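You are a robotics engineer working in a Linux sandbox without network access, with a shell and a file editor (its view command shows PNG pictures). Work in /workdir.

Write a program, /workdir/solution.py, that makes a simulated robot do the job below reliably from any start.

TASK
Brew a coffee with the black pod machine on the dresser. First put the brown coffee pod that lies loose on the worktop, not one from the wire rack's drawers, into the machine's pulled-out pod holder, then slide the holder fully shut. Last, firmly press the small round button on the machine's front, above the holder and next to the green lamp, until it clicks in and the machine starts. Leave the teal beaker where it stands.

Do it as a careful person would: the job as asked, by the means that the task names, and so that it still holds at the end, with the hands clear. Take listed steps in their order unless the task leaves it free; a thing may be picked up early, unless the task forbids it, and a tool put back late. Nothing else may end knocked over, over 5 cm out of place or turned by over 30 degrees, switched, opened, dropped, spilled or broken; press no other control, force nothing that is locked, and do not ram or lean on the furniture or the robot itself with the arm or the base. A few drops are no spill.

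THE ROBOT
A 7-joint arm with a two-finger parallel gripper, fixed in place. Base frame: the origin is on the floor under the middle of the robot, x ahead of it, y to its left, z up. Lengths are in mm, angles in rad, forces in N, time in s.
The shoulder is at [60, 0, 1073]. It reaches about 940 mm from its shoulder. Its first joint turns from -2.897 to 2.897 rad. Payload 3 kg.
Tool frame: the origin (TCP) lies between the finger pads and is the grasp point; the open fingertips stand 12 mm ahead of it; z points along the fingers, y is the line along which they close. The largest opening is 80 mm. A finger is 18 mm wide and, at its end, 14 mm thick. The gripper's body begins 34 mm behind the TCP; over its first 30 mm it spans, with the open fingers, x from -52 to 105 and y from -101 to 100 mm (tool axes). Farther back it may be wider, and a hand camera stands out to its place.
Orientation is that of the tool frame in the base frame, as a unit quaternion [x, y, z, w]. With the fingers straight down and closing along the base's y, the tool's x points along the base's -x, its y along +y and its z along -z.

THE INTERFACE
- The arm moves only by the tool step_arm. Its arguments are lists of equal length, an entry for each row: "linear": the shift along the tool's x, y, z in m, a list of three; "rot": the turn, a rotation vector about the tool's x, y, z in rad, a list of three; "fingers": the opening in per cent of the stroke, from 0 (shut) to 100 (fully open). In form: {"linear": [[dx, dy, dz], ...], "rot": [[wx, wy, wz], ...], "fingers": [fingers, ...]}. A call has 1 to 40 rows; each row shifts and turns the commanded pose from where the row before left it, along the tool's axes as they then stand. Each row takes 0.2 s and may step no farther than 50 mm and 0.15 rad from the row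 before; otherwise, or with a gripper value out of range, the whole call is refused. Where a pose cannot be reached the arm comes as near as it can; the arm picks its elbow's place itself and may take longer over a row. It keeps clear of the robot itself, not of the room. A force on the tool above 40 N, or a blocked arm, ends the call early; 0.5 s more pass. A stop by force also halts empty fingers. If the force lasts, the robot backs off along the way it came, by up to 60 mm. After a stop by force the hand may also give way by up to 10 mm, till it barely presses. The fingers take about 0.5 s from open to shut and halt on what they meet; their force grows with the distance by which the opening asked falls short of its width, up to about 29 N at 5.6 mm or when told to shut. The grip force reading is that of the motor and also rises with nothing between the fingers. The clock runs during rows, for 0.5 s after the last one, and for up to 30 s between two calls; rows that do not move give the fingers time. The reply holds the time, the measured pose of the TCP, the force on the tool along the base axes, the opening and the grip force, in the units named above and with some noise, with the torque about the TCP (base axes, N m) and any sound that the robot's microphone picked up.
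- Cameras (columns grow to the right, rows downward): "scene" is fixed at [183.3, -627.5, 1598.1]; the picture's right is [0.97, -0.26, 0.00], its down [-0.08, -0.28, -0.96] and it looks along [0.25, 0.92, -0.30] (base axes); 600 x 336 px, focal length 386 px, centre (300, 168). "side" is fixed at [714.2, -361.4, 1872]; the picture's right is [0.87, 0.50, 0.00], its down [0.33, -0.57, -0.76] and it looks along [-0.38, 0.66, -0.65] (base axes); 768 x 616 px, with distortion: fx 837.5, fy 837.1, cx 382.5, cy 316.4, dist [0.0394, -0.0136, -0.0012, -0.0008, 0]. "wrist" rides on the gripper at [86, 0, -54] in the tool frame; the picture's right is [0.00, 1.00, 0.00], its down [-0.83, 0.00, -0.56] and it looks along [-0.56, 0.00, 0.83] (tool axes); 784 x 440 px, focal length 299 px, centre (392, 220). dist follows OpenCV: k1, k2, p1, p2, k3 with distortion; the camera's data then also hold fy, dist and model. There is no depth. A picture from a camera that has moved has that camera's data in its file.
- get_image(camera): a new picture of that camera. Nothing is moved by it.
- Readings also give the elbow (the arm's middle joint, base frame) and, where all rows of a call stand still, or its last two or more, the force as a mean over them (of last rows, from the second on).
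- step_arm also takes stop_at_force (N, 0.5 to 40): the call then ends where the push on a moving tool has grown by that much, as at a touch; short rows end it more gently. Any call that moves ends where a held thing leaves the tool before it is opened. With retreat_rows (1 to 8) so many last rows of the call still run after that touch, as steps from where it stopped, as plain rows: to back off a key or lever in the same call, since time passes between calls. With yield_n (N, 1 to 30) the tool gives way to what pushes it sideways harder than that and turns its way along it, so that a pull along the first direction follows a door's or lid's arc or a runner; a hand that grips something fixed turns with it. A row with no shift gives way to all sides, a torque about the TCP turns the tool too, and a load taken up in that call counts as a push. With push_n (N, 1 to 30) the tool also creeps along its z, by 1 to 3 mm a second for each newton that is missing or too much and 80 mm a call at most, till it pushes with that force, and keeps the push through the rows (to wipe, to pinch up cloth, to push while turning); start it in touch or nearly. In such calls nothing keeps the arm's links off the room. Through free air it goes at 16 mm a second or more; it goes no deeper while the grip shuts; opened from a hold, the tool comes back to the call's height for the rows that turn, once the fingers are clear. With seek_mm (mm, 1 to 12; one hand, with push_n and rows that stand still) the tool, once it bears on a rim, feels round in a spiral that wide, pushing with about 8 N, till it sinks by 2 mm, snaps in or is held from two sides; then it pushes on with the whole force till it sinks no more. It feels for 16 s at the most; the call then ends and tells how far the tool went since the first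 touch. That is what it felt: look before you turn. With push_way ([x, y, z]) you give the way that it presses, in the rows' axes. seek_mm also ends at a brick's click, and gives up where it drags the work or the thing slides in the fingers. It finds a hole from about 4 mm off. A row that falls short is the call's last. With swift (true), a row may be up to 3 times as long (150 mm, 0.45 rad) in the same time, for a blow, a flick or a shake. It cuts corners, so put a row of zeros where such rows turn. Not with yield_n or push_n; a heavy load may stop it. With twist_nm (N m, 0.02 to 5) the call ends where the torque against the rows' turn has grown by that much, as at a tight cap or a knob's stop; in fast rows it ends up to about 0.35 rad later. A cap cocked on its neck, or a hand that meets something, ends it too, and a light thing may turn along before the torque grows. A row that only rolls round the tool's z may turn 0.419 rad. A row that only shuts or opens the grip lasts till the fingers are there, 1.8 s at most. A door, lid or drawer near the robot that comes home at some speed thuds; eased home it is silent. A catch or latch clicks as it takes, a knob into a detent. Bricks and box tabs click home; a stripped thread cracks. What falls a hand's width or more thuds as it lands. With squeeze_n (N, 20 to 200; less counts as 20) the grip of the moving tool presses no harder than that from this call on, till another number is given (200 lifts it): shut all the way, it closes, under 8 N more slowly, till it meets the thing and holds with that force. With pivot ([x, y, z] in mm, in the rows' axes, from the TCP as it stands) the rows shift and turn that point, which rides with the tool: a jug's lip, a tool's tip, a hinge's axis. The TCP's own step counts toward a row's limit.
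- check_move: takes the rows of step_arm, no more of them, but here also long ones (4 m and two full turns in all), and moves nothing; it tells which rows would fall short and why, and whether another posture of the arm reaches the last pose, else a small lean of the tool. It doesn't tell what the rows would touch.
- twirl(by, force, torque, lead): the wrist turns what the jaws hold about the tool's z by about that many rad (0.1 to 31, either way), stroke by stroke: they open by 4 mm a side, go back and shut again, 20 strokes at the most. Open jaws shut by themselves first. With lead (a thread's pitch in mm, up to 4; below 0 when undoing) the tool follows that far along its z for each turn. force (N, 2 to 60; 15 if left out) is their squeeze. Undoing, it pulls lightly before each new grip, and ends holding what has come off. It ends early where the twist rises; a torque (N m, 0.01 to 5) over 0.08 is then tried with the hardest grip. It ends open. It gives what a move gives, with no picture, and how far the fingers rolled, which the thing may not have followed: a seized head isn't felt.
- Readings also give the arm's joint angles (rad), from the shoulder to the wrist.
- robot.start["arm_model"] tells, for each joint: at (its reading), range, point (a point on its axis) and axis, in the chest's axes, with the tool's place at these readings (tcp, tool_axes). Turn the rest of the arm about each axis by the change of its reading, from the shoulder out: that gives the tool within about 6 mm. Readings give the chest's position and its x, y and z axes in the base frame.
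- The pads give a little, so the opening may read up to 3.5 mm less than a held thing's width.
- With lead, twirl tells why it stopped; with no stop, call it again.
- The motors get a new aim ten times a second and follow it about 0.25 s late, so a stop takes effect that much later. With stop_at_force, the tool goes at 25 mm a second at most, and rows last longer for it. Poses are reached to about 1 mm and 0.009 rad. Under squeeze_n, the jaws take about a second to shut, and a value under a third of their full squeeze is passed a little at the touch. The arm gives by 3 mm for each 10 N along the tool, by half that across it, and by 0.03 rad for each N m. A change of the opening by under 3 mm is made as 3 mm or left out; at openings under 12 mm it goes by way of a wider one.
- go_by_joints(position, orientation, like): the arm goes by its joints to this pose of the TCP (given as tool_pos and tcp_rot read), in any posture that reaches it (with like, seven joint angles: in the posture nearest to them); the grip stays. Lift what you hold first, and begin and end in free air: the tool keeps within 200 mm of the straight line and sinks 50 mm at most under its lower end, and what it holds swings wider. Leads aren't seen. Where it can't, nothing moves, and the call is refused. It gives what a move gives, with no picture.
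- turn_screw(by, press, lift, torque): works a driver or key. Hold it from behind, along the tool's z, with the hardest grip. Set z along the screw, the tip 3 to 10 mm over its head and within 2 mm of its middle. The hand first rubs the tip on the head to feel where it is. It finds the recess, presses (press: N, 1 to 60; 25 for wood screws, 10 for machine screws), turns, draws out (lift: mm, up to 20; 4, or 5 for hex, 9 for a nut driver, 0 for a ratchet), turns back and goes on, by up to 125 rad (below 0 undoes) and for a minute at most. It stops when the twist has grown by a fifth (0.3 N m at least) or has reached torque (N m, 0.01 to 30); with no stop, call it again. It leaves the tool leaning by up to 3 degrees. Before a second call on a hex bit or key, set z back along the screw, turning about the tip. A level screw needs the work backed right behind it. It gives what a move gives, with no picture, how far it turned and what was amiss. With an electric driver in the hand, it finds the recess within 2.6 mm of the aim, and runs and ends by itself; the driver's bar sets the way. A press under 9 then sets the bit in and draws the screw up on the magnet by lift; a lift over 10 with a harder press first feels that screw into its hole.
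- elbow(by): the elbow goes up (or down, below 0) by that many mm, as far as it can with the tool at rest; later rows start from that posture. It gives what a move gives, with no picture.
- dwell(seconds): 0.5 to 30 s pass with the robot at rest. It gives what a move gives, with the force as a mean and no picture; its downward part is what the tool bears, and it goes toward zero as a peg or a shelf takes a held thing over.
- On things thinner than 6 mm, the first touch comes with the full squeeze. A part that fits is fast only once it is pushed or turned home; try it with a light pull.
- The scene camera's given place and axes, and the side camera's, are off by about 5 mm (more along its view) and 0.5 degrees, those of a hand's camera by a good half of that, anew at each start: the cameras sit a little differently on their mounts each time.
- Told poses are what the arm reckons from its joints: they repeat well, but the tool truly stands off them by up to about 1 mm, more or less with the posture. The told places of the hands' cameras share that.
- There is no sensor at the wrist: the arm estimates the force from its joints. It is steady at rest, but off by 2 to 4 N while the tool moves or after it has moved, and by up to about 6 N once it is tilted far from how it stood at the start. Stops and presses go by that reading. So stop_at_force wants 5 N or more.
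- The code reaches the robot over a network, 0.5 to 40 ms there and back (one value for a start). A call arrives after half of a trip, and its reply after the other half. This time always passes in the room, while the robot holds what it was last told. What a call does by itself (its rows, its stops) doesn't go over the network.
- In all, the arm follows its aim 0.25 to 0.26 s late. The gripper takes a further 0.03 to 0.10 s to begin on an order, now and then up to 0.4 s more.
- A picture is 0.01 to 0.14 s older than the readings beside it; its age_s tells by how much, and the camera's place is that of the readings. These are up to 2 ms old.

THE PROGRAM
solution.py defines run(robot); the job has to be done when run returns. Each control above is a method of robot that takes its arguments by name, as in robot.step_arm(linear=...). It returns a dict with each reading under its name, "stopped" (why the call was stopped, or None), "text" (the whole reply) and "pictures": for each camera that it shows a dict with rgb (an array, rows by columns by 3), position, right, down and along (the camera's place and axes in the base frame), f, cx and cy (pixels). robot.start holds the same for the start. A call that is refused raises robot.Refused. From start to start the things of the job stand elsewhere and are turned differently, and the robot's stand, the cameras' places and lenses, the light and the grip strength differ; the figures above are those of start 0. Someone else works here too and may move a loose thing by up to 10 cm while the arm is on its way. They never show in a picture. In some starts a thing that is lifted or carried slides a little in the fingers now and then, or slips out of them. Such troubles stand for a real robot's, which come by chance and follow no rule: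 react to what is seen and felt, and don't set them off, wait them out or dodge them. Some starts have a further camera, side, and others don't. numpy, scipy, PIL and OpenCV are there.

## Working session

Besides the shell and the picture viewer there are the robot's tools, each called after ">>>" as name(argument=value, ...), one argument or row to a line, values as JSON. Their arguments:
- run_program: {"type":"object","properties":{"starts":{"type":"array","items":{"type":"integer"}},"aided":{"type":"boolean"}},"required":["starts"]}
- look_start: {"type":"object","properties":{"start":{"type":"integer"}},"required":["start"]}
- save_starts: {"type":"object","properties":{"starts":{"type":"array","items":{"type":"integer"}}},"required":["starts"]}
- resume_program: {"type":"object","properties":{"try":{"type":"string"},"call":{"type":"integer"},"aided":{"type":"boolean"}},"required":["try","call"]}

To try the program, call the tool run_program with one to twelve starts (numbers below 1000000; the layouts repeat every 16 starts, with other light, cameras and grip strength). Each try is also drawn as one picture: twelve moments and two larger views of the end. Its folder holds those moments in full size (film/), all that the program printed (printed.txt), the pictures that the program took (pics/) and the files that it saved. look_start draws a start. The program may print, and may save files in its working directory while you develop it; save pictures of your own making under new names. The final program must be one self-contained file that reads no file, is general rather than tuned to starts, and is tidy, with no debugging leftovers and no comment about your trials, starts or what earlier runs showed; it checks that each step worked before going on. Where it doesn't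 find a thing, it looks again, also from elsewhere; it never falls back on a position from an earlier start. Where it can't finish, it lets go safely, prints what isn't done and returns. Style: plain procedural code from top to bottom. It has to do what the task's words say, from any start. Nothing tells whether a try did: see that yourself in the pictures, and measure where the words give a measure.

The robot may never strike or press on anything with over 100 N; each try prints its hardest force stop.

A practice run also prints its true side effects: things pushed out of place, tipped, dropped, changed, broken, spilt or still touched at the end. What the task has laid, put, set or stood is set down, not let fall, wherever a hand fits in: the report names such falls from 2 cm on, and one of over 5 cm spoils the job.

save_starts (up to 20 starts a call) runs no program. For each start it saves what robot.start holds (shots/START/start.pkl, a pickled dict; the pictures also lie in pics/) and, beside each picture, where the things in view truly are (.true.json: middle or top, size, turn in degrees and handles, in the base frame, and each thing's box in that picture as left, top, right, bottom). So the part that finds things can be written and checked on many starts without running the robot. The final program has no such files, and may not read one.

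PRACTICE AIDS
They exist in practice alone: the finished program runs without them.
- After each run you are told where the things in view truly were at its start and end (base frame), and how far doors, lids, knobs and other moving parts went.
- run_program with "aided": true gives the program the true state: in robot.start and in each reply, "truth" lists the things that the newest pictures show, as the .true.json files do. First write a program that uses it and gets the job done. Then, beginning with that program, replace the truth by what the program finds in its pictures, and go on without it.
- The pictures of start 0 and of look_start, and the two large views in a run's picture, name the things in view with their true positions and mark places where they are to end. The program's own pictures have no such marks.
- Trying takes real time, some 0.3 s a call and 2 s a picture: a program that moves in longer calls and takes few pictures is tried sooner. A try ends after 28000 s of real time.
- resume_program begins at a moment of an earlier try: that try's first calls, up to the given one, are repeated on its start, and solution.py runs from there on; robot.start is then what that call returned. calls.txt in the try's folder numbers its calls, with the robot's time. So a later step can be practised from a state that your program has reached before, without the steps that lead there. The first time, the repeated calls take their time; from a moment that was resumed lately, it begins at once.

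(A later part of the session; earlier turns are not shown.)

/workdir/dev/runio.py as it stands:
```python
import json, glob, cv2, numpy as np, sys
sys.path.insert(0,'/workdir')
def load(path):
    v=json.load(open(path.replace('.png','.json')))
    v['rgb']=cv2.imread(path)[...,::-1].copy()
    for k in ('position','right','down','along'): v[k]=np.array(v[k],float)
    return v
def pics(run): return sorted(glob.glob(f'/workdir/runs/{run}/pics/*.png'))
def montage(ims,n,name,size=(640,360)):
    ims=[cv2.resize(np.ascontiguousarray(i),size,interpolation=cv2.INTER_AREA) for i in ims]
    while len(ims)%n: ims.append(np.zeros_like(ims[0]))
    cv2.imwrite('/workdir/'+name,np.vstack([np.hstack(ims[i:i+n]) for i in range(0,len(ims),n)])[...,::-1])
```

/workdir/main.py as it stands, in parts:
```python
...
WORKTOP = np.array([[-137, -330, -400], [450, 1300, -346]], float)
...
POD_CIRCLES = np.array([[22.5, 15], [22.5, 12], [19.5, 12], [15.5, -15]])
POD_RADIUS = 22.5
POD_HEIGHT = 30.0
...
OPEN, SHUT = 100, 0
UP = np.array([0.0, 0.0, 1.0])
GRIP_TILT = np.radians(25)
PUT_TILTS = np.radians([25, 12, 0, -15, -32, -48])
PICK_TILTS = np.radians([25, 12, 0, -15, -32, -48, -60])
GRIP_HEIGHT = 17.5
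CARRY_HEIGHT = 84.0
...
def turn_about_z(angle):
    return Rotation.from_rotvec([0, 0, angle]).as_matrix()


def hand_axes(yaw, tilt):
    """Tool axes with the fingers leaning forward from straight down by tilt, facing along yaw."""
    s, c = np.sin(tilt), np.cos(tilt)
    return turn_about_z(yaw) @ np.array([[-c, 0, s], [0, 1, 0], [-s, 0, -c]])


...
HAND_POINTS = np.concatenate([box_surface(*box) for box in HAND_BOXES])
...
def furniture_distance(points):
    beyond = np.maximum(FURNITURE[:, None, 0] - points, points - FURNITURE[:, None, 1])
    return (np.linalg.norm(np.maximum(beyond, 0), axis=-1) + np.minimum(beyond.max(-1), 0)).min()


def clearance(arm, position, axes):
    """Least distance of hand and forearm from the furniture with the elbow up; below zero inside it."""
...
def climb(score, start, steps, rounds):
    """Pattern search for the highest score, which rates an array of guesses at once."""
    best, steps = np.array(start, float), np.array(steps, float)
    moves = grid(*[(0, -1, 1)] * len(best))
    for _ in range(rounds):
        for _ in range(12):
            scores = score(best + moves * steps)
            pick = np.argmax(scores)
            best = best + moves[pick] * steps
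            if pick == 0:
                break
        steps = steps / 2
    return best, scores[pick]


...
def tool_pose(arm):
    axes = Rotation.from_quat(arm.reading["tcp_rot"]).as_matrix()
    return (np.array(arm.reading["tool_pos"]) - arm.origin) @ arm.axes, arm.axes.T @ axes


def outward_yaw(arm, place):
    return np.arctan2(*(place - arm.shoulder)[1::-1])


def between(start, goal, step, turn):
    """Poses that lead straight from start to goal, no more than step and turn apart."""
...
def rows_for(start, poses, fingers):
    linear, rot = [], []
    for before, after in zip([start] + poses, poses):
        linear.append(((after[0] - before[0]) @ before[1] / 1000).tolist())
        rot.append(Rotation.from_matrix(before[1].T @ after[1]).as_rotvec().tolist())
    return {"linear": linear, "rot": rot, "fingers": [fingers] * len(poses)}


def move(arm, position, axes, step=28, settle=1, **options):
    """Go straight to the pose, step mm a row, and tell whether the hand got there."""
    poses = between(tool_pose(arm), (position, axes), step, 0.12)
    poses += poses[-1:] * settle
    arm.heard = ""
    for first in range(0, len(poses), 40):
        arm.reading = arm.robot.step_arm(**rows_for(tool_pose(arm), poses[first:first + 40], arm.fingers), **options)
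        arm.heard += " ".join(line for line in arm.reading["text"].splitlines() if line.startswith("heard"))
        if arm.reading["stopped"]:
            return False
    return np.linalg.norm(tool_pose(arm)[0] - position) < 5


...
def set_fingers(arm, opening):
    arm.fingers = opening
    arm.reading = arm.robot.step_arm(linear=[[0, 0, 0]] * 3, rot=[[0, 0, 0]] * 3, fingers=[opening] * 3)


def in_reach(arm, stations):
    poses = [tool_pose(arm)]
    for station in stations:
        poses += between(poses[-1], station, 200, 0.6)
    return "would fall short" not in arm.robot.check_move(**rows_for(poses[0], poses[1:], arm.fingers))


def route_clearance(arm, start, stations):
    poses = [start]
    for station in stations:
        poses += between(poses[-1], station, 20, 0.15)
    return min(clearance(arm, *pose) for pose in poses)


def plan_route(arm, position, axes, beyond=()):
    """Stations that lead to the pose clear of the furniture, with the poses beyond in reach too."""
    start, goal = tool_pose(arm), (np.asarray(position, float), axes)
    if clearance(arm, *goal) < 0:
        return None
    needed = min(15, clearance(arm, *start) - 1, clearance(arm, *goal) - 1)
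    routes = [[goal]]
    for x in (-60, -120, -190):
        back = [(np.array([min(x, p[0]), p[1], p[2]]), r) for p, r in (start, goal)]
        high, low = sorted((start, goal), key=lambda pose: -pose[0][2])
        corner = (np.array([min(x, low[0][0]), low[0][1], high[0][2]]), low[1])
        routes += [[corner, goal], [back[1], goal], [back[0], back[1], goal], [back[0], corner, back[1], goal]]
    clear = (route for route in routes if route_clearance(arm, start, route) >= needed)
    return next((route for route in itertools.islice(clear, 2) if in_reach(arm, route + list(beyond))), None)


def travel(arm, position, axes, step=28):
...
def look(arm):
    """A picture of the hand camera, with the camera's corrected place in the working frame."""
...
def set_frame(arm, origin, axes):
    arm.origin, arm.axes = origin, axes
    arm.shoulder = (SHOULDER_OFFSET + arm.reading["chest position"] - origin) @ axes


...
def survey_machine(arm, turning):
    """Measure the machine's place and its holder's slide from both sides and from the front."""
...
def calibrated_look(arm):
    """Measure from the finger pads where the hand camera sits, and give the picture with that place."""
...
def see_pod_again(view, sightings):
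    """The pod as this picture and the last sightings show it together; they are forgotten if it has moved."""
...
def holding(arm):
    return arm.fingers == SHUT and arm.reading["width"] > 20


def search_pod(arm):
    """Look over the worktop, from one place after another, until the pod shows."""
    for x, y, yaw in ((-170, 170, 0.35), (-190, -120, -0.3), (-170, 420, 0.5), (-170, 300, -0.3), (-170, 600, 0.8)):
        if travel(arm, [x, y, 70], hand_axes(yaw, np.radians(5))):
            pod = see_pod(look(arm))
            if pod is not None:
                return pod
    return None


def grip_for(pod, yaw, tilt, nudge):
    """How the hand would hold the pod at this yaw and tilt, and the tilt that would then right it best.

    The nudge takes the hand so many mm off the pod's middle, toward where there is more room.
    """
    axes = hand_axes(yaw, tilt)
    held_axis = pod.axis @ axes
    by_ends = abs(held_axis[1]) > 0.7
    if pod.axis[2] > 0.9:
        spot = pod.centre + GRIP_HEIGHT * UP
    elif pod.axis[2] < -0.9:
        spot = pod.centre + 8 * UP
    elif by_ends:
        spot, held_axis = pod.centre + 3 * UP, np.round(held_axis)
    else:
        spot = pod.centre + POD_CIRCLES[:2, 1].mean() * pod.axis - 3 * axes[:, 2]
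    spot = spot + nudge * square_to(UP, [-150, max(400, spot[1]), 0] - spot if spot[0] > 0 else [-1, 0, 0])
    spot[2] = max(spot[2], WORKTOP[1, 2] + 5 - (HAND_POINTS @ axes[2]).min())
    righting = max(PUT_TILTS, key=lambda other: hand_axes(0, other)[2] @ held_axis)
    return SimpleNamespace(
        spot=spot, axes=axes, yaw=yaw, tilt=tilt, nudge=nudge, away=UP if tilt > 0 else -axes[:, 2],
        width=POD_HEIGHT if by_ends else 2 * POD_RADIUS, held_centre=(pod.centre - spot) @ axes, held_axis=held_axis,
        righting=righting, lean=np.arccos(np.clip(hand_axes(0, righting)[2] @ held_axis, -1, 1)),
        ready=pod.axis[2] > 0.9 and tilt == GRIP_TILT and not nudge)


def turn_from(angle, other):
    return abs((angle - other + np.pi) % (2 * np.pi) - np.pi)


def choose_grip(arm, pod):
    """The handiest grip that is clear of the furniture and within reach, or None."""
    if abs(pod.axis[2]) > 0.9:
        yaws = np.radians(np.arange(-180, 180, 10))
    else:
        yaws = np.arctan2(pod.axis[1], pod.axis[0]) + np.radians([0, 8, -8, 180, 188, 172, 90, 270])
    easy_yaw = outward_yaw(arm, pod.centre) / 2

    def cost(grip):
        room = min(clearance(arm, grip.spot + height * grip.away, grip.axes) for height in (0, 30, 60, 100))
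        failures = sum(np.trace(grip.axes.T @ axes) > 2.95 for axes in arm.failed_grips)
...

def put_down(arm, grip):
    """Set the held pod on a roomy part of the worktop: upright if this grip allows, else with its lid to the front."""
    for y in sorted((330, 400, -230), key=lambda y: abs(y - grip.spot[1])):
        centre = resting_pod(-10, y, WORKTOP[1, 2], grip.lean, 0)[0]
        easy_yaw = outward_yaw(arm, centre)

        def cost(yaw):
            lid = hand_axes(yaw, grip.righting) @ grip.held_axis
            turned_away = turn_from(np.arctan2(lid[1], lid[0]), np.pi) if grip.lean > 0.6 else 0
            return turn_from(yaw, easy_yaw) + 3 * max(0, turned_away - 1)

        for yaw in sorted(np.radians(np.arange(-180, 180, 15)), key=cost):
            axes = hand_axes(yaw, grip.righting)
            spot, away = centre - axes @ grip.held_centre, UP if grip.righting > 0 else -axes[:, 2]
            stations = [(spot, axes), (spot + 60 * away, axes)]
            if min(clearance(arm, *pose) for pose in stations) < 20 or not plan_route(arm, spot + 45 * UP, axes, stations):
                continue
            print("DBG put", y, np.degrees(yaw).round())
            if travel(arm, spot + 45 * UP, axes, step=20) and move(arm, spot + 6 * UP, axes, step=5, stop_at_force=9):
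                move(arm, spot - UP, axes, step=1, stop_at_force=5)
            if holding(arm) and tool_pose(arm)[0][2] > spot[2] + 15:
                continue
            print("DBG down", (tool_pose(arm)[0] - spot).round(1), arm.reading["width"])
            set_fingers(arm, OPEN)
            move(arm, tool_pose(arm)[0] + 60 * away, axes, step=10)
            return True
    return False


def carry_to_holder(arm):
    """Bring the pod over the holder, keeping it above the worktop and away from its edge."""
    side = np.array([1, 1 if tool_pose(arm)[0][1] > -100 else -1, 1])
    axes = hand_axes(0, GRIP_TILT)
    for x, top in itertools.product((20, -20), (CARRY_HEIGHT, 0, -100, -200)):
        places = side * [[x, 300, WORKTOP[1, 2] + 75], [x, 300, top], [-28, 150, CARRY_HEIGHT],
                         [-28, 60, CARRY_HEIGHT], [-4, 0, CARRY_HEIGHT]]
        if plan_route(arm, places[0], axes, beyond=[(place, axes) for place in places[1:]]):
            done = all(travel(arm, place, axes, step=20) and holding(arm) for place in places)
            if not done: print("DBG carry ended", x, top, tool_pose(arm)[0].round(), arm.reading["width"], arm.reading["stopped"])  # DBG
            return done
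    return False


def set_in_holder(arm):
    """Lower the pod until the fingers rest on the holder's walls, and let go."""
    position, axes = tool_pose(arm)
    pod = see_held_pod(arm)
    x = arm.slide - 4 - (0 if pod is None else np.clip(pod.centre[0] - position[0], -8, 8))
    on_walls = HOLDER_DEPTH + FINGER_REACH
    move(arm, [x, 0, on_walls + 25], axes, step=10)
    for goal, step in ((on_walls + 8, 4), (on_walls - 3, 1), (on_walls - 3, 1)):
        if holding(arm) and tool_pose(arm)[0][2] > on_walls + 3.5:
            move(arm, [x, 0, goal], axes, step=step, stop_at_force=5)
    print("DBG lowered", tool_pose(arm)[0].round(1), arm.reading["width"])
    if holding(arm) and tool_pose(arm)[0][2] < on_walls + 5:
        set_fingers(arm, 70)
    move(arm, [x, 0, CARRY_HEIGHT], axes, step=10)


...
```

View /workdir/runs/018_start311/film.png

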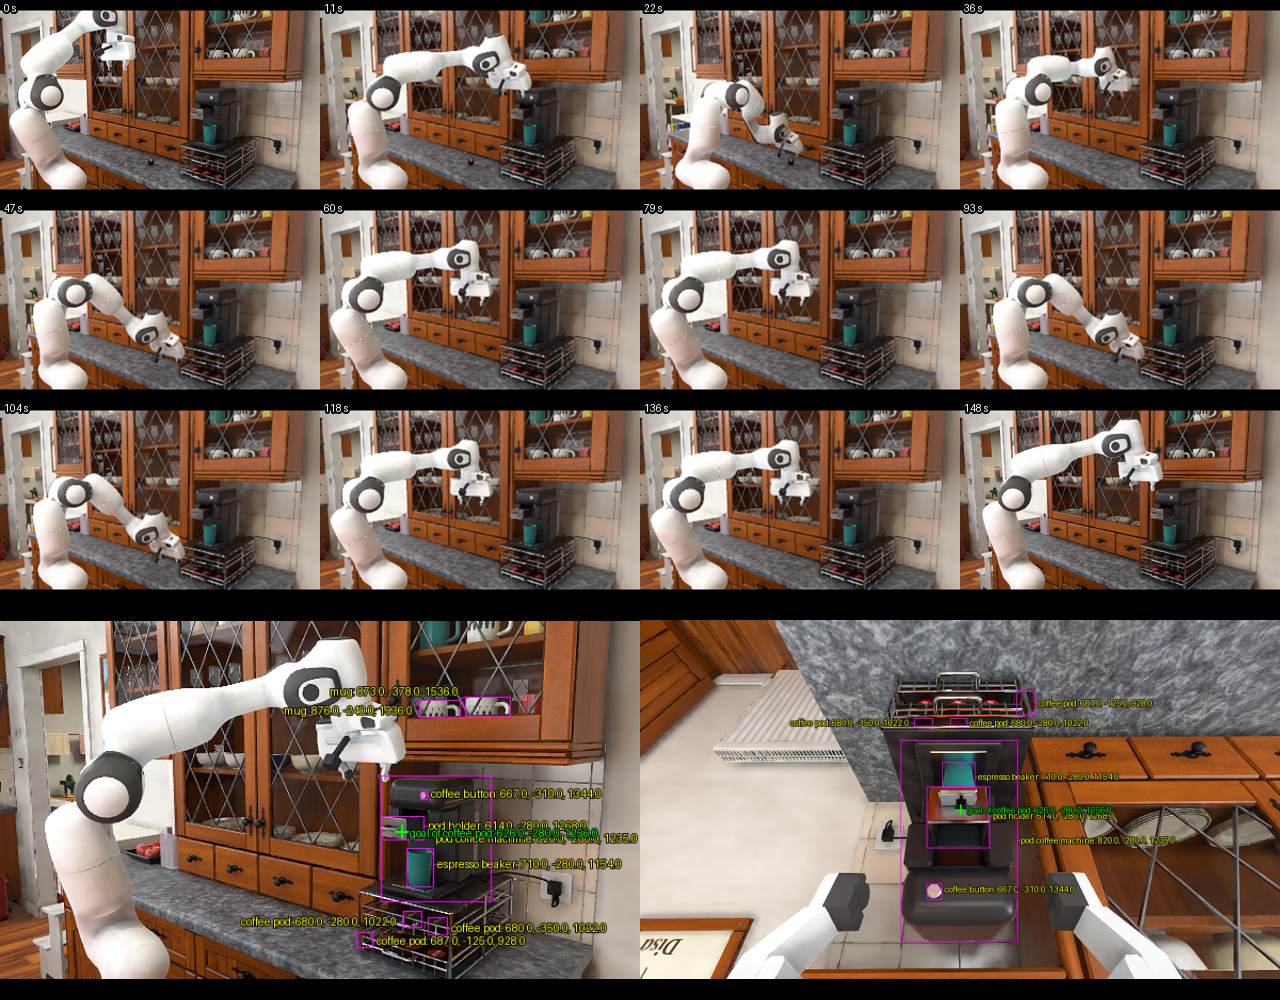

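View /workdir/runs/018_start300/film.png

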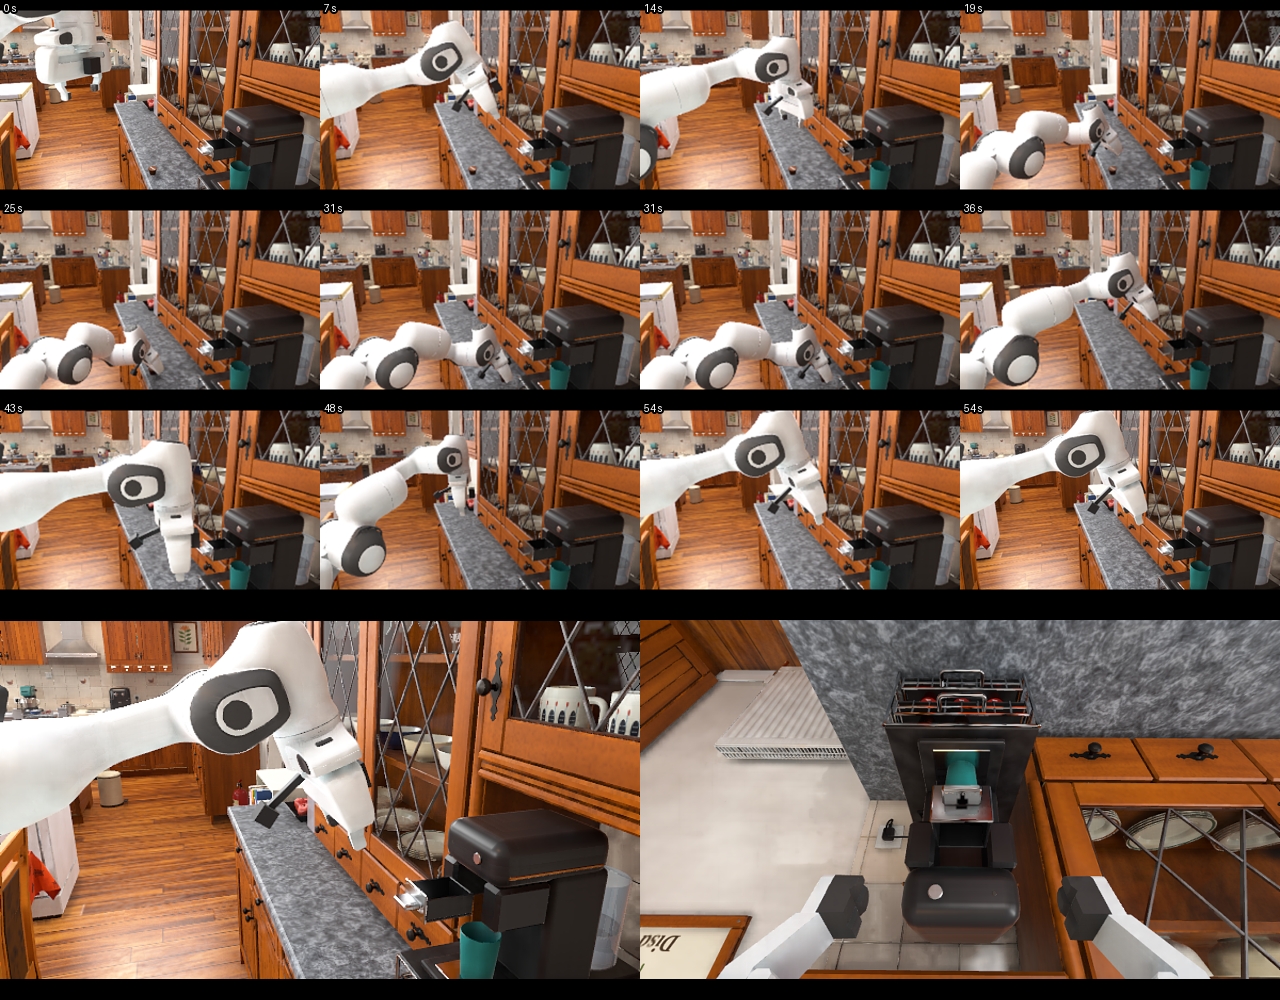

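```bash
cd /workdir; grep -l "left the tool" runs/*/printed.txt runs/*/calls.txt 2>/dev/null; grep -h "DROP" runs/*/printed.txt | sed 's/array//' | sort | head -70; ls runs | wc -l
```

```text
runs/005_start11/printed.txt
runs/006_start11/printed.txt
runs/008_start0/printed.txt
runs/011_start109/printed.txt
runs/017_start233/printed.txt
runs/017_start238/printed.txt
runs/018_start300/printed.txt
runs/018_start311/printed.txt
DROP -28 110 430 [(([ -454.,   784., -1237.]), 75)]
DROP -28 110 430 [(([ -82.,  102., -325.]), 75)]
DROP -28 70 430 [(([  17.,  297., -329.]), 0)]
DROP -28 70 430 [(([  23.,  309., -329.]), 0)]
DROP -28 70 430 [(([  27.,  266., -325.]), 75)]
DROP -28 70 430 [(([ -567.,   666., -1240.]), 180)]
DROP -28 70 430 [(([ -60.,   62., -326.]), 75)]
DROP -28 70 430 [(([ -73.,   73., -325.]), 75)]
DROP -28 70 430 [(([ -95.,   99., -326.]), 75)]
DROP -28 70 430 []
DROP 110 260 160 [(([  56.,  220., -330.]), 180)]
DROP 110 260 160 [(([ -61.,  438., -325.]), 75)]
DROP 110 420 160 [(([  92.,  484., -330.]), 180)]
DROP 110 420 160 [(([ 101.,  351., -330.]), 180)]
DROP 110 420 160 [(([ 107.,  416., -330.]), 0)]
DROP 20 300 200 [(([  -6.,  377., -329.]), 180)]
DROP 20 300 200 [(([  36.,  280., -331.]), 0)]
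DROP 20 300 300 [(([  10.,  391., -329.]), 180)]
DROP 20 300 300 [(([  11.,  315., -329.]), 0)]
DROP 20 300 300 [(([  27.,  244., -329.]), 180)]
DROP 20 300 300 [(([  47.,  200., -331.]), 180)]
DROP 20 300 300 [(([  52.,  454., -330.]), 180)]
DROP 20 300 300 [(([ -31.,  236., -331.]), 180)]
DROP 20 300 430 [(([   9.,  337., -326.]), 75)]
DROP 20 300 430 [(([  18.,  341., -326.]), 75)]
DROP 20 300 430 [(([  19.,  304., -330.]), 0)]
DROP 20 300 430 [(([  25.,  253., -326.]), 75)]
DROP 20 300 430 [(([  41.,  228., -331.]), 180)]
DROP 50 265 120 [(([  -2.,  346., -330.]), 180)]
DROP 50 265 120 [(([ -18.,  306., -331.]), 180)]
DROP 50 265 200 [(([  -3.,  204., -331.]), 180)]
DROP 50 265 280 [(([  12.,  280., -327.]), 75)]
DROP 50 265 280 [(([  53.,  266., -330.]), 0)]
DROP 50 265 280 [(([ -12.,  189., -330.]), 180)]
DROP 50 265 280 [(([-125.,  237., -331.]), 175)]
DROP 50 265 360 [(([  48.,  279., -330.]), 0)]
DROP 50 265 360 [(([ 111.,  207., -331.]), 180)]
DROP 50 265 430 [(([  57.,  308., -326.]), 75)]
DROP 50 265 430 [(([ 126.,  257., -331.]), 180)]
DROP 50 330 200 [(([  23.,  332., -331.]), 0)]
DROP 50 330 200 [(([  32.,  331., -330.]), 0)]
DROP 50 330 200 [(([  55.,  351., -330.]), 0)]
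DROP 50 330 200 [(([  76.,  399., -330.]), 0)]
DROP 50 330 200 [(([  95.,  471., -330.]), 180)]
DROP 50 330 200 [(([ -41.,  340., -331.]), 180)]
DROP 85 290 120 [(([ 102.,  295., -330.]), 0)]
DROP 85 290 200 [(([  57.,  288., -330.]), 0)]
DROP 85 290 200 [(([  71.,  312., -331.]), 0)]
DROP 85 290 360 [(([  73.,  366., -326.]), 75)]
59
```

```bash
cd /workdir; cut -c1-150 runs/018_start311/calls.txt | sed -n 25,60p; ls runs/018_start311/pics | head -30
```

```text
25 22.4 s step_arm
26 22.4 s get_image
27 24.6 s step_arm
28 26.8 s step_arm
29 28.1 s step_arm
30 29.8 s step_arm
31 29.9 s check_move
32 29.9 s check_move
33 31.4 s step_arm
34 31.5 s check_move
35 35.8 s step_arm
36 35.9 s check_move
37 37.2 s step_arm
38 38.7 s step_arm
39 38.8 s check_move
40 40.9 s step_arm
41 40.9 s get_image
42 41.8 s check_move
43 45.0 s step_arm
44 45.0 s get_image
45 47.1 s step_arm
46 47.2 s check_move
47 50.3 s step_arm
48 50.3 s get_image
49 51.3 s check_move
50 54.5 s step_arm
51 54.5 s get_image
52 56.7 s step_arm
53 56.7 s check_move
54 59.9 s step_arm
55 59.9 s get_image
56 60.9 s check_move
57 64.0 s step_arm
58 64.0 s get_image
59 66.2 s step_arm
60 66.2 s check_move
000_scene.json
000_scene.png
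000_side.json
000_side.png
000_wrist.json
000_wrist.png
002_wrist.json
002_wrist.png
004_wrist.json
004_wrist.png
008_wrist.json
008_wrist.png
012_wrist.json
012_wrist.png
017_wrist.json
017_wrist.png
021_wrist.json
021_wrist.png
026_wrist.json
026_wrist.png
030_wrist.json
030_wrist.png
048_wrist.json
048_wrist.png
051_wrist.json
051_wrist.png
056_wrist.json
056_wrist.png
060_wrist.json
060_wrist.png
```

```bash
cd /workdir; cat dev/t23.py; cat dev/t18.py | head -40; python - <<'E'
import sys; sys.path.insert(0,'dev')
from runio import *
P=pics('018_start311')
print([p[-14:] for p in P][8:14])
montage([load(p)['rgb'] for p in P[10:14]],2,'c1.png',(784,440))
E
```

```text
from runio import *
import sol_test as S, time
from types import SimpleNamespace as N
arm=N(shoulder=np.array(eval(sys.argv[1]),float))
def best(pod):
    if abs(pod.axis[2])>0.9: yaws=np.radians(np.arange(-180,180,10))
    else: yaws=np.arctan2(pod.axis[1],pod.axis[0])+np.radians([0,8,-8,180,188,172,90,270])
    ow=S.outward_yaw(arm,pod.centre)
    yaws=sorted([y for y in yaws if not (3.45<(y-ow)%(2*np.pi)<4.25)],key=lambda y:S.turn_from(y,0))
    b=-99
    for y in yaws:
        for t,nd in [(t,nd) for t in S.PICK_TILTS[[0,2,4,5,6]] for nd in (0,10)]:
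            g=S.grip_for(pod,y,t,nd); r=S.clearance(arm,g.spot,g.axes)
            if r>2: r=min(r,*[S.clearance(arm,g.spot+h*g.away,g.axes) for h in (25,50,100)])
            if r>2: return True
    return False
print('      '+' '.join(f'{x:4d}' for x in range(-60,141,20)))
for y in (0,80,140,165,185,205,225,245,275,305,340,400):
    row=[]
    for x in range(-60,141,20):
        x=min(x,135)
        if y<160 and x>-15: row.append('    '); continue
        pod=lambda t,h: N(**dict(zip(('centre','axis'),S.resting_pod(x,y,-346,t,h))))
        row.append(('U' if best(pod(0,0)) else '-')+('I' if best(pod(np.pi,0)) else '-')+f'{sum(best(pod(S.POD_LYING_TILT,h)) for h in np.radians(np.arange(0,360,45)+10))} ')
    print(f'{y:4d}   '+' '.join(row))
from runio import *
import pickle, os, solution as S
def truth(s):
    things={}
    for f in glob.glob(f'/workdir/shots/{s}/pics/*.true.json'):
        for t in json.load(open(f))['things']: things[t['name']]=t
    h=things['coffee machine holder']; yaw=np.radians(h['yaw']+180)
    return np.array(h['top']), S.turn_about_z(yaw)
if __name__=='__main__':
  for s in sorted(int(d) for d in os.listdir('/workdir/shots')):
    st=pickle.load(open(f'/workdir/shots/{s}/start.pkl','rb'))
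    try: o,R=truth(s)
    except KeyError: o,R=truth(s%16)
    V={k:S.reframed(v,np.zeros(3),np.eye(3)) for k,v in st['pictures'].items()}
    out=[]
    for names in (['scene','wrist','side'],['scene','wrist']):
        b=S.find_beaker([V[n] for n in names if n in V])
        out.append(None if b is None else ((b-o)@R-S.BEAKER).round().astype(int).tolist())
    if any(x is None or np.linalg.norm(x)>30 for x in out): print(s,s%16,out,{k:[int(a) for m,a in S.teal_blobs(v)] for k,v in V.items()})
['/021_wrist.png', '/026_wrist.png', '/030_wrist.png', '/048_wrist.png', '/051_wrist.png', '/056_wrist.png']
```

View /workdir/c1.png

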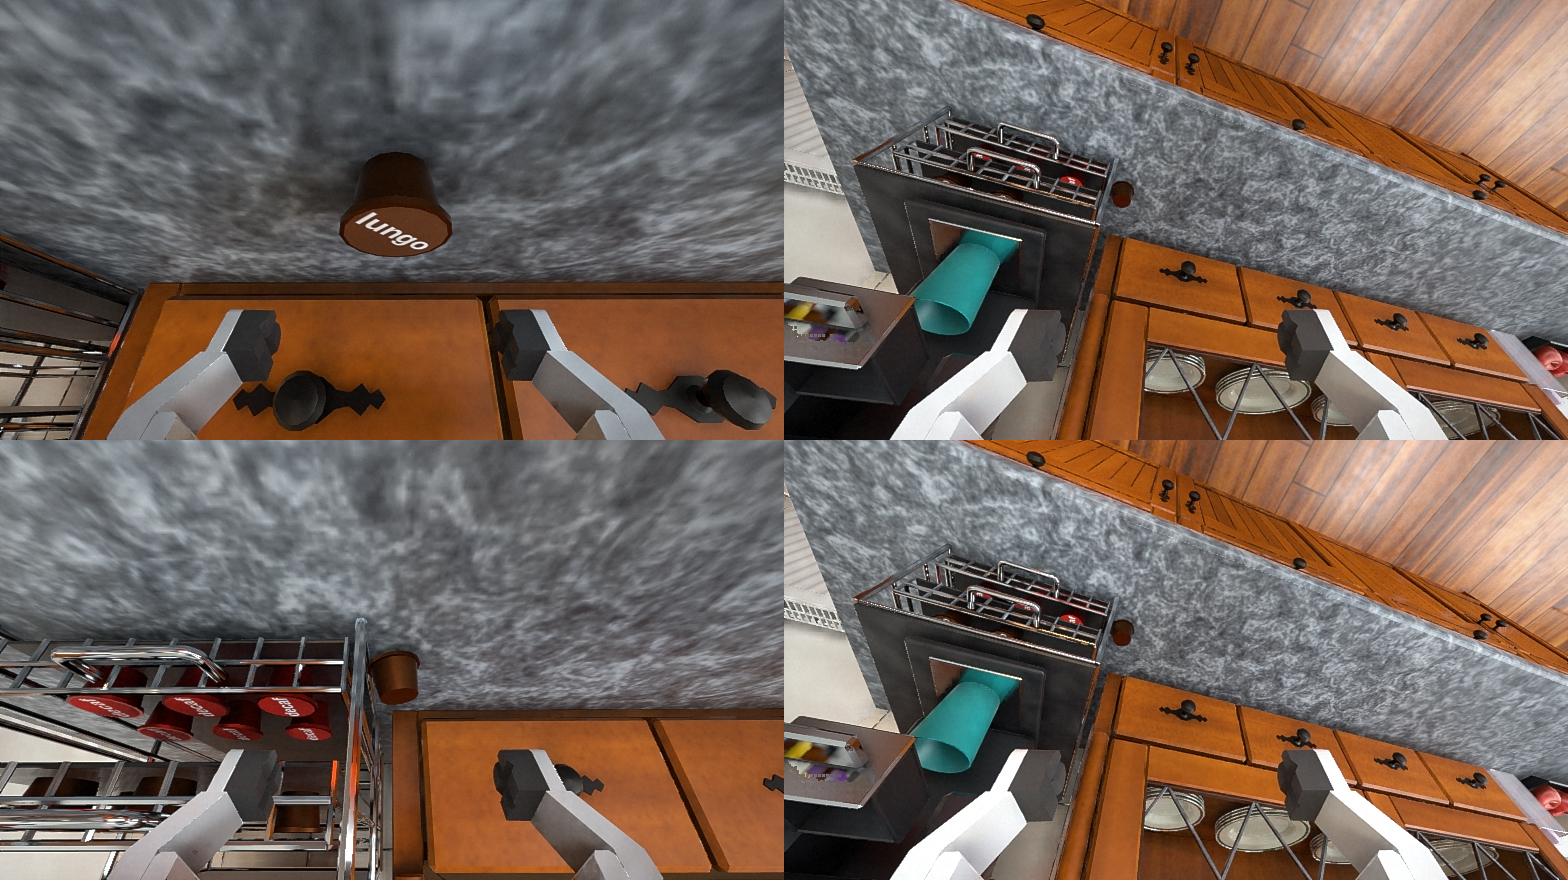

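```bash
cd /workdir; cp main.py dev/sol_test.py; cat > dev/t26.py <<'E'
from runio import *
import sol_test as S, time
from types import SimpleNamespace as N
arm=N(shoulder=np.array(eval(sys.argv[1]),float))
def best(x,y):
    c=np.array([x,y,-346+17.])
    ow=S.outward_yaw(arm,c)
    yaws=np.radians(np.arange(-180,180,10))
    yaws=sorted([y for y in yaws if not (3.45<(y-ow)%(2*np.pi)<4.25)],key=lambda y:S.turn_from(y,0))
    for k,offs in enumerate(([(0,0)],[(0,8),(0,-8)],[(s*10,l) for s in (1,-1) for l in (0,8,-8)],[(s*18,l) for s in (1,-1) for l in (0,8,-8)],[(s*24,l) for s in (1,-1) for l in (0,8,-8)])):
      for yaw in yaws:
        for t in np.radians([25,12,0,-32,-48,-60,-72]):
          axes=S.hand_axes(yaw,t); away=S.UP if t>0 else -axes[:,2]
          for a,l in offs:
            spot=c+S.turn_about_z(yaw)@[a,l,0]
            spot[2]=max(spot[2],-346+5-(S.HAND_POINTS@axes[2]).min())
            if spot[2]>-346+34: continue
            if S.furniture_distance(spot+S.HAND_POINTS[::5]@axes.T)<2: continue
            if min(S.clearance(arm,spot+h*away,axes) for h in (0,25,50,100))>2: return f'{k}:{int(round(np.degrees(yaw))):4d}/{int(round(np.degrees(t))):3d}'
    return '    --    '
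xs=(-35,-15,10,40,70,90,110,125,135)
print('      '+' '.join(f'{x:10d}' for x in xs))
for y in (0,80,140,153,165,185,205,225,245,275,305,340,400):
    print(f'{y:4d}   '+' '.join('          ' if (y<150 and x>(-35 if y<60 else -15)) else best(x,y) for x in xs),flush=True)
E
cd dev; time python t26.py "[-566,280,-183]"
```

```text
             -35        -15         10         40         70         90        110        125        135
   0   2:   0/ 25                                                                                        
  80   0:   0/ 25 2: 160/-60                                                                             
 140   0:   0/ 25 0: 130/-60                                                                             
 153   0:   0/ 25 0: 100/-60 2:  90/-60 2: 100/-60     --         --         --         --         --    
 165   0:   0/ 25 0:   0/ 25 0:  90/-60 1: 100/-60 3: -60/ 25     --         --         --         --    
 185   0:   0/ 25 0:   0/ 25 0: -20/ 25 0: -50/ 25 2: 130/-48 3: 140/-60     --         --         --    
 205   0:   0/ 25 0:   0/ 25 0: -20/ 25 0: -40/ 25 2: 140/-48 3: 150/-60     --         --         --    
 225   0:   0/ 25 0:   0/ 25 0: -10/ 25 0: -30/ 25 0: 150/-48 1: 160/-48 3: 160/-48 3: 170/-60 4: 170/-60
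 245   0:   0/ 25 0:   0/ 25 0:   0/ 25 0:   0/ 25 0:   0/ 25 0:   0/ 25 0: 170/-48 0:-180/-60 2:-180/-60
 275   0:   0/ 25 0:   0/ 25 0:   0/ 25 0:   0/ 25 0:   0/ 25 0: 140/-48 0: 160/-60 0:-170/-60 2:-170/-60
 305   0:   0/ 25 0:   0/ 25 0:   0/ 25 0:   0/ 25 0:   0/ 25 0: 140/-60 0: 150/-60 0:-180/-60 2:-180/-60
 340   0:   0/ 25 0:   0/ 25 0:   0/ 25 0:   0/ 25 0:   0/ 25 0: -20/ 25 0: 150/-60 0: 170/-60 2: 160/-60
 400   0:   0/ 25 0:   0/ 25 0:   0/ 25 0:   0/ 25 0:   0/ 25 0:   0/ 25 0: -10/ 25 0: 170/-60 2: 160/-60
real	0m25.239s
user	0m24.927s
sys	0m0.317s
```

```bash
cd /workdir; cp main.py dev/v4.py; python - <<'E'
s=open('main.py').read()
def rep(a,b):
    global s
    assert s.count(a)==1,(s.count(a),a)
    s=s.replace(a,b)

rep('''def move(arm, position, axes, step=28, settle=1, **options):
    """Go straight to the pose, step mm a row, and tell whether the hand got there."""
    poses = between(tool_pose(arm), (position, axes), step, 0.12)
    poses += poses[-1:] * settle
    arm.heard = ""
''','''def through(start, stations, step, turn):
    poses = [start]
    for station in stations:
        poses += between(poses[-1], station, step, turn)
    return poses[1:]


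def move(arm, position, axes, step=28, settle=1, via=(), **options):
    """Go straight to the pose, or by way of the poses via, step mm a row; tell whether the hand got there."""
    poses = through(tool_pose(arm), [*via, (position, axes)], step, 0.12)
    poses += poses[-1:] * settle
    arm.heard = ""
''')
rep('''    poses = [tool_pose(arm)]
    for station in stations:
        poses += between(poses[-1], station, 200, 0.6)
    return "would fall short" not in arm.robot.check_move(**rows_for(poses[0], poses[1:], arm.fingers))


def route_clearance(arm, start, stations):
    poses = [start]
    for station in stations:
        poses += between(poses[-1], station, 20, 0.15)
    return min(clearance(arm, *pose) for pose in poses)
''','''    start = tool_pose(arm)
    rows = rows_for(start, through(start, stations, 200, 0.6), arm.fingers)
    return "would fall short" not in arm.robot.check_move(**rows)
''')
rep('''    clear = (route for route in routes if route_clearance(arm, start, route) >= needed)
''','''    clear = (route for route in routes if all(clearance(arm, *pose) >= needed for pose in through(start, route, 20, 0.15)))
''')

rep('''    for x, y, yaw in ((-170, 170, 0.35), (-190, -120, -0.3), (-170, 420, 0.5), (-170, 300, -0.3), (-170, 600, 0.8)):
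        if travel(arm, [x, y, 70], hand_axes(yaw, np.radians(5))):
''','''    for y, yaw in ((170, 0.35), (300, -0.3), (450, 0.6), (600, 0.8), (300, 0.3), (60, 0), (-180, -0.3)):
        if any(travel(arm, [-170, y, z], hand_axes(yaw, np.radians(5))) for z in (70, -90)):
''')

a=s.index('def grip_for(');b=s.index('def put_down(')
s=s[:a]+'''def grip_for(pod, yaw, tilt, nudge):
    """How the hand would hold the pod at this yaw and tilt, and the tilt that would then right it best.

    With a nudge, so many mm ahead and aside, it is only a pinch off the pod's middle.
    """
    axes = hand_axes(yaw, tilt)
    held_axis = pod.axis @ axes
    by_ends = abs(held_axis[1]) > 0.7
    if nudge:
        spot = pod.centre + turn_about_z(yaw) @ [*nudge, 0]
    elif pod.axis[2] > 0.9:
        spot = pod.centre + GRIP_HEIGHT * UP
    elif pod.axis[2] < -0.9:
        spot = pod.centre + 8 * UP
    elif by_ends:
        spot, held_axis = pod.centre + 3 * UP, np.round(held_axis)
    else:
        spot = pod.centre + POD_CIRCLES[:2, 1].mean() * pod.axis - 3 * axes[:, 2]
    spot[2] = max(spot[2], WORKTOP[1, 2] + 5 - (HAND_POINTS @ axes[2]).min())
    righting = max(PUT_TILTS, key=lambda other: hand_axes(0, other)[2] @ held_axis)
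    return SimpleNamespace(
        spot=spot, axes=axes, yaw=yaw, tilt=tilt, nudge=nudge, away=UP if tilt > 0 else -axes[:, 2],
        width=POD_HEIGHT if by_ends else 2 * POD_RADIUS, held_centre=(pod.centre - spot) @ axes, held_axis=held_axis,
        righting=righting, lean=np.arccos(np.clip(hand_axes(0, righting)[2] @ held_axis, -1, 1)),
        ready=pod.axis[2] > 0.9 and tilt == GRIP_TILT and not nudge)


def turn_from(angle, other):
    return abs((angle - other + np.pi) % (2 * np.pi) - np.pi)


def grip_cost(arm, grip):
    """How unhandy the grip is; infinite if the hand has no room for it."""
    room = np.inf
    for height in (0, 30, 60, 100):
        room = min(room, clearance(arm, grip.spot + height * grip.away, grip.axes))
        if room < 2:
            return np.inf
    failures = sum(np.trace(grip.axes.T @ axes) > 2.95 for axes in arm.failed_grips)
    cost = turn_from(grip.yaw, outward_yaw(arm, grip.spot) / 2) + 2 * failures + max(0, 20 - room) / 5
    if grip.nudge:
        return cost + np.abs(grip.nudge).sum() / 8
    return cost + 10 * abs(grip.held_axis[1]) + 4 * grip.lean + 3 * (not grip.ready)


def choose_grip(arm, pod):
    """The handiest grip that is clear of the furniture and within reach, else such a pinch, else None."""
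    all_yaws = np.radians(np.arange(-180, 180, 10))
    square_yaws = np.arctan2(pod.axis[1], pod.axis[0]) + np.radians([0, 8, -8, 180, 188, 172, 90, 270])
    kinds = [(all_yaws if abs(pod.axis[2]) > 0.9 else square_yaws, [None])]
    kinds += [(all_yaws, list(itertools.product(aheads, (0, 8, -8)))) for aheads in ((0, 10, -10), (16, -16, 22, -22))]
    for yaws, nudges in kinds:
        grips = [grip_for(pod, *choice) for choice in itertools.product(yaws, PICK_TILTS, nudges)]
        costs = np.array([grip_cost(arm, grip) for grip in grips])
        refused = set()
        for index in np.argsort(costs)[:np.isfinite(costs).sum()]:
            grip = grips[index]
            if (grip.yaw, grip.tilt) in refused or len(refused) >= 40:
                continue
            if plan_route(arm, grip.spot + 100 * grip.away, grip.axes, beyond=[(grip.spot, grip.axes)]):
                print("DBG grip", np.degrees([grip.yaw, grip.tilt, grip.righting, grip.lean]).round(), grip.nudge, costs[index].round(1), len(refused))
                return grip
            refused.add((grip.yaw, grip.tilt))
    return None


def look_nearer(arm, pod, sightings):
    """The pod as seen from the nearest free place in front of it, or None."""
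    for back in (60, 110, 160):
        if travel(arm, pod.centre + [-back, 0, 100], hand_axes(0, GRIP_TILT)):
            return see_pod_again(look(arm), sightings)
    return pod


def close_in(arm, pod):
    """Come down over the pod, looking twice on the way; the grip for it once it lies still and as planned for."""
    sightings = []
    if pod.axis[2] < 0.9 or furniture_distance(pod.centre[None]) < 50:
        pod = look_nearer(arm, pod, sightings)
    for _ in range(6):
        grip = pod and choose_grip(arm, pod)
        if grip is None:
            return None
        planned = pod
        for height in (100, 42):
            pod = travel(arm, grip.spot + height * grip.away, grip.axes) and see_pod_again(look(arm), sightings)
            if not pod:
                arm.failed_grips.append(grip.axes)
                return None
            if np.linalg.norm(pod.centre - planned.centre) > 20:
                print("DBG moved", height, pod.centre.round(1))
                break
        else:
            print("DBG pod", pod.centre.round(1), pod.axis.round(2), pod.match.round(2), len(sightings))
            grip = grip_for(pod, grip.yaw, grip.tilt, grip.nudge)
            as_planned = grip.nudge or pod.axis @ planned.axis > np.cos(np.radians(12))
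            if len(sightings) > 1 and as_planned and clearance(arm, grip.spot, grip.axes) > 0:
                return grip
    return None


def draw_out(arm, grip):
    """Draw the pinched pod over the worktop, away from the furniture."""
    def room(shift):
        return clearance(arm, grip.spot + shift, grip.axes) + furniture_distance((grip.spot + shift)[None])

    shifts = [turn_about_z(angle) @ [55, 0, 2] for angle in np.radians(np.arange(0, 360, 15))]
    move(arm, grip.spot + max(shifts, key=lambda shift: room(shift / 4) + room(shift)), grip.axes, step=5, stop_at_force=12)
    print("DBG drawn", (tool_pose(arm)[0] - grip.spot).round(), arm.reading["width"], arm.reading["stopped"])


def take(arm, grip):
    """Shut the fingers on the pod and lift it; they open again unless they hold it across its middle."""
    move(arm, grip.spot + 34 * grip.away, grip.axes)
    if move(arm, grip.spot, grip.axes, step=5, stop_at_force=9):
        set_fingers(arm, SHUT)
        print("DBG width", arm.reading["width"])
        if grip.nudge and holding(arm):
            draw_out(arm, grip)
        if grip.nudge or not -(3 if grip.ready else 12) < arm.reading["width"] - grip.width < 3:
            set_fingers(arm, OPEN)
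    if arm.reading["stopped"]: print("DBG take stopped", (tool_pose(arm)[0] - grip.spot).round(1))  # DBG
    arm.failed_grips = [] if holding(arm) else arm.failed_grips + [grip.axes]
    move(arm, tool_pose(arm)[0] + 45 * (UP if grip.ready else (grip.away + UP) / 2), grip.axes, step=10)
    return holding(arm)


'''+s[b:]

a=s.index('def carry_to_holder(');b=s.index('def set_in_holder(')
s=s[:a]+'''def carry_to_holder(arm):
    """Bring the pod over the holder, keeping it above the worktop and away from its edge."""
    side = np.array([1, 1 if tool_pose(arm)[0][1] > -100 else -1, 1])
    axes = hand_axes(0, GRIP_TILT)
    for x, top in itertools.product((20, -20), (CARRY_HEIGHT, 0, -100, -200)):
        places = side * [[x, 300, WORKTOP[1, 2] + 75], [x, 300, top], [-28, 150, CARRY_HEIGHT],
                         [-28, 60, CARRY_HEIGHT], [-4, 0, CARRY_HEIGHT]]
        first, *via, last = [(place, axes) for place in places]
        if plan_route(arm, *first, beyond=[*via, last]):
            done = travel(arm, *first) and holding(arm) and move(arm, *last, via=via) and holding(arm)
            if not done: print("DBG carry ended", x, top, tool_pose(arm)[0].round(), arm.reading["width"], arm.reading["stopped"])  # DBG
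            return done
    return False


'''+s[b:]
rep("for _ in range(12):\n        set_fingers(arm, OPEN)","for _ in range(16):\n        set_fingers(arm, OPEN)")
open('main.py','w').write(s)
E
cat > dev/resume.py <<'E'


# ---- DEV HARNESS
def locate_machine(arm):
    set_frame(arm, np.array(ORIGIN, float), turn_about_z(np.radians(YAW + 180)))
    set_fingers(arm, OPEN)
    travel(arm, [-130, 60, 140], hand_axes(-0.25, np.radians(30)))
    calibrated_look(arm); calibrated_look(arm)
    return survey_machine(arm, turning=True)
E
(cat main.py dev/resume.py; echo 'ORIGIN, YAW = [626, -280, 1256], 180') > solution.py; python -c "import solution"
```

```text
(no output)
```

>>> resume_program(
  try="018_start311",
  call=38,
)

```text
start 311: the program ran to its end; ended at 410 s after 202 calls; force stops 2, the hardest at 80 N; side effects: none; picture: runs/019_start311/film.png
truly, at the start (base frame, mm): coffee pod middle [658.0, 83.0, 925.0], turned 46.0 degrees; coffee machine holder top [626.0, -280.0, 1256.0], turned 180.0 degrees; pod holder middle [614.0, -280.0, 1268.0], slid to 85.0 (shut 0.0, open 85.0); coffee button middle [667.0, -310.0, 1344.0], slid to -0.0 (shut 0.0, open 3.0)
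truly, at the end (base frame, mm): coffee pod middle [689.0, -136.0, 929.0], turned -89.0 degrees; coffee machine holder top [625.0, -282.0, 1256.0], turned -180.0 degrees; pod holder middle [613.0, -282.0, 1268.0], slid to 85.0 (shut 0.0, open 85.0); coffee button middle [667.0, -312.0, 1344.0], slid to -0.0 (shut 0.0, open 3.0); espresso beaker middle [709.0, -282.0, 1154.0], turned -180.0 degrees; pod coffee machine middle [819.0, -281.0, 1235.0], turned -90.0 degrees; mug middle [876.0, -240.0, 1536.0], turned -84.0 degrees; mug middle [873.0, -378.0, 1536.0], turned -93.0 degrees; coffee pod middle [679.0, -282.0, 1022.0], turned -180.0 degrees; coffee pod middle [680.0, -352.0, 1022.0], turned -180.0 degrees
truly, parts that move: pod holder slides from 0 (shut) to 85 (open) mm: 85 at the start, 85 to 85 on the way, 85 at the end; coffee button slides from 0 (shut) to 3 (open) mm: -0 at the start, -0 to -0 on the way, -0 at the end; tea light drawer slides from 0 (shut) to 205 (open) mm: 0 at the start, 0 to 0 on the way, -0 at the end; battery drawer slides from 0 (shut) to 394 (open) mm: 0 at the start, 0 to 0 on the way, 0 at the end; clothes peg drawer slides from 0 (shut) to 205 (open) mm: 0 at the start, 0 to 0 on the way, 0 at the end; right china cupboard door turns from 0 (shut) to 100 (open) degrees: 0 at the start, 0 to 0 on the way, 0 at the end; upper pod drawer slides from 0 (shut) to 200 (open) mm: 0 at the start, 0 to 0 on the way, 0 at the end; lower pod drawer slides from 0 (shut) to 200 (open) mm: 0 at the start, 0 to 0 on the way, 0 at the end
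. -60. -48.  81.] (22, 0) 7.1 0
DBG pod [  56.1  158.5 -331. ] [0. 0. 1.] 0.57 3
DBG width 0.0
DBG found [  51.5  141.6 -327.1] [ 0.96 -0.14  0.26] 0.32
DBG travel failed [  -9.  142. -227.] True None [-169.  170.   71.]
DBG grip [100. -60. -48.  80.] (22, 8) 11.2 0
DBG pod [  57.1  149.1 -331. ] [0. 0. 1.] 0.39 3
DBG width 0.0
DBG found [  43.8  141.1 -327.1] [ 0.95 -0.15  0.26] 0.33
DBG travel failed [ -16.  141. -227.] True None [-171.  171.   69.]
DBG grip [100. -60. -48.  80.] (22, 8) 12.6 0
DBG pod [  49.2  148.7 -331. ] [0. 0. 1.] 0.38 3
DBG width 0.0
DBG found [  37.6  141.3 -327.1] [ 0.96 -0.12  0.26] 0.33
DBG travel failed [ -22.  141. -227.] False stopped in row 13: the force on the tool passed its limit at 40 N (the readings are from after the stop); the commanded pose is now the measured one [ -23.  141. -226.]
DBG grip [100. -60. -48.  80.] (22, 0) 13.4 0
DBG pod [  43.8  148.8 -331. ] [0. 0. 1.] 0.38 3
DBG grip [120. -60. -48.  12.] (22, 0) 10.4 1
DBG pod [  43.1  149.5 -331. ] [0. 0. 1.] 0.43 5
DBG width 0.0
DBG found [  52.7  141.1 -327.1] [ 0.95 -0.17  0.26] 0.33
DBG travel failed [  -7.  141. -227.] True None [-170.  172.   71.]
DBG found [  52.3  140.9 -327.1] [ 0.94 -0.21  0.26] 0.32
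DBG travel failed [  -8.  141. -227.] True None [-171.  170.   69.]
DBG found [  52.7  140.9 -327.1] [ 0.94 -0.21  0.26] 0.31
DBG travel failed [  -7.  141. -227.] True None [-170.  170.   70.]
DBG found [  52.6  140.5 -327.1] [ 0.95 -0.17  0.26] 0.32
DBG travel failed [  -7.  141. -227.] True None [-171.  171.   70.]
DBG found [  53.1  140.8 -327.1] [ 0.94 -0.22  0.26] 0.31
DBG travel failed [  -7.  141. -227.] True None [-170.  170.   71.]
DBG found [  53.   140.7 -327.1] [ 0.94 -0.21  0.26] 0.31
DBG travel failed [  -7.  141. -227.] True None [-170.  170.   70.]
DBG found [  53.2  140.6 -327.1] [ 0.95 -0.19  0.26] 0.31
DBG travel failed [  -7.  141. -227.] True None [-169.  171.   70.]
DBG found [  52.5  140.9 -327.1] [ 0.94 -0.21  0.26] 0.31
DBG travel failed [  -7.  141. -227.] True None [-170.  170.   70.]
DBG found [  53.   140.8 -327.1] [ 0.95 -0.19  0.26] 0.31
DBG travel failed [  -7.  141. -227.] True None [-170.  170.   69.]
DBG found [  52.9  140.7 -327.1] [ 0.95 -0.19  0.26] 0.33
DBG travel failed [  -7.  141. -227.] True None [-170.  171.   70.]
DBG found [  53.1  141.  -327.1] [ 0.95 -0.16  0.26] 0.32
DBG travel failed [  -7.  141. -227.] True None [-171.  169.   70.]
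Not done: put the pod into the holder, shut the holder, start the machine
```

```bash
cd /workdir; head -24 runs/019_start311/printed.txt | cut -c1-160; python - <<'E'
import sys; sys.path.insert(0,'dev')
from runio import *
P=pics('019_start311')
print([p[-13:-10] for p in P])
E
```

```text
DBG mount [ 5.3  1.5 -3.9] 0.83
DBG mount [ 0.  -0.1  0. ] 0.83
DBG machine [ 40.08 -31.16  87.27  -0.01  -0.05] [0.82 0.75]
DBG found [  52.   151.3 -327.1] [ 0.95 -0.2   0.26] 0.56
DBG travel failed [  -8.  151. -227.] True None [-170.  169.   70.]
DBG grip [-90.  25.  25.  75.] (-22, 0) 6.8 0
DBG travel failed [  50.  176. -226.] False stopped in row 5: the force on the tool passed its limit at 80 N (the readings are from after the stop); the command
DBG found [  51.6  151.  -327.1] [ 0.95 -0.17  0.26] 0.57
DBG travel failed [  -8.  151. -227.] True None [-170.  171.   71.]
DBG grip [110. -60. -48.  81.] (22, 0) 7.1 0
DBG pod [  56.1  158.5 -331. ] [0. 0. 1.] 0.57 3
DBG width 0.0
DBG found [  51.5  141.6 -327.1] [ 0.96 -0.14  0.26] 0.32
DBG travel failed [  -9.  142. -227.] True None [-169.  170.   71.]
DBG grip [100. -60. -48.  80.] (22, 8) 11.2 0
DBG pod [  57.1  149.1 -331. ] [0. 0. 1.] 0.39 3
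DBG width 0.0
DBG found [  43.8  141.1 -327.1] [ 0.95 -0.15  0.26] 0.33
DBG travel failed [ -16.  141. -227.] True None [-171.  171.   69.]
DBG grip [100. -60. -48.  80.] (22, 8) 12.6 0
DBG pod [  49.2  148.7 -331. ] [0. 0. 1.] 0.38 3
DBG width 0.0
DBG found [  37.6  141.3 -327.1] [ 0.96 -0.12  0.26] 0.33
DBG travel failed [ -22.  141. -227.] False stopped in row 13: the force on the tool passed its limit at 40 N (the readings are from after the stop); the comman
['050', '051', '054', '058', '063', '068', '071', '082', '085', '092', '095', '106', '110', '118', '122', '133', '136', '143', '147', '157', '163', '169', '172', '179', '182', '192', '196', '200', '204', '208', '212', '216', '219', '224', '227', '232', '235', '239', '243', '247', '250', '255', '258', '262', '266', '270', '273']
```

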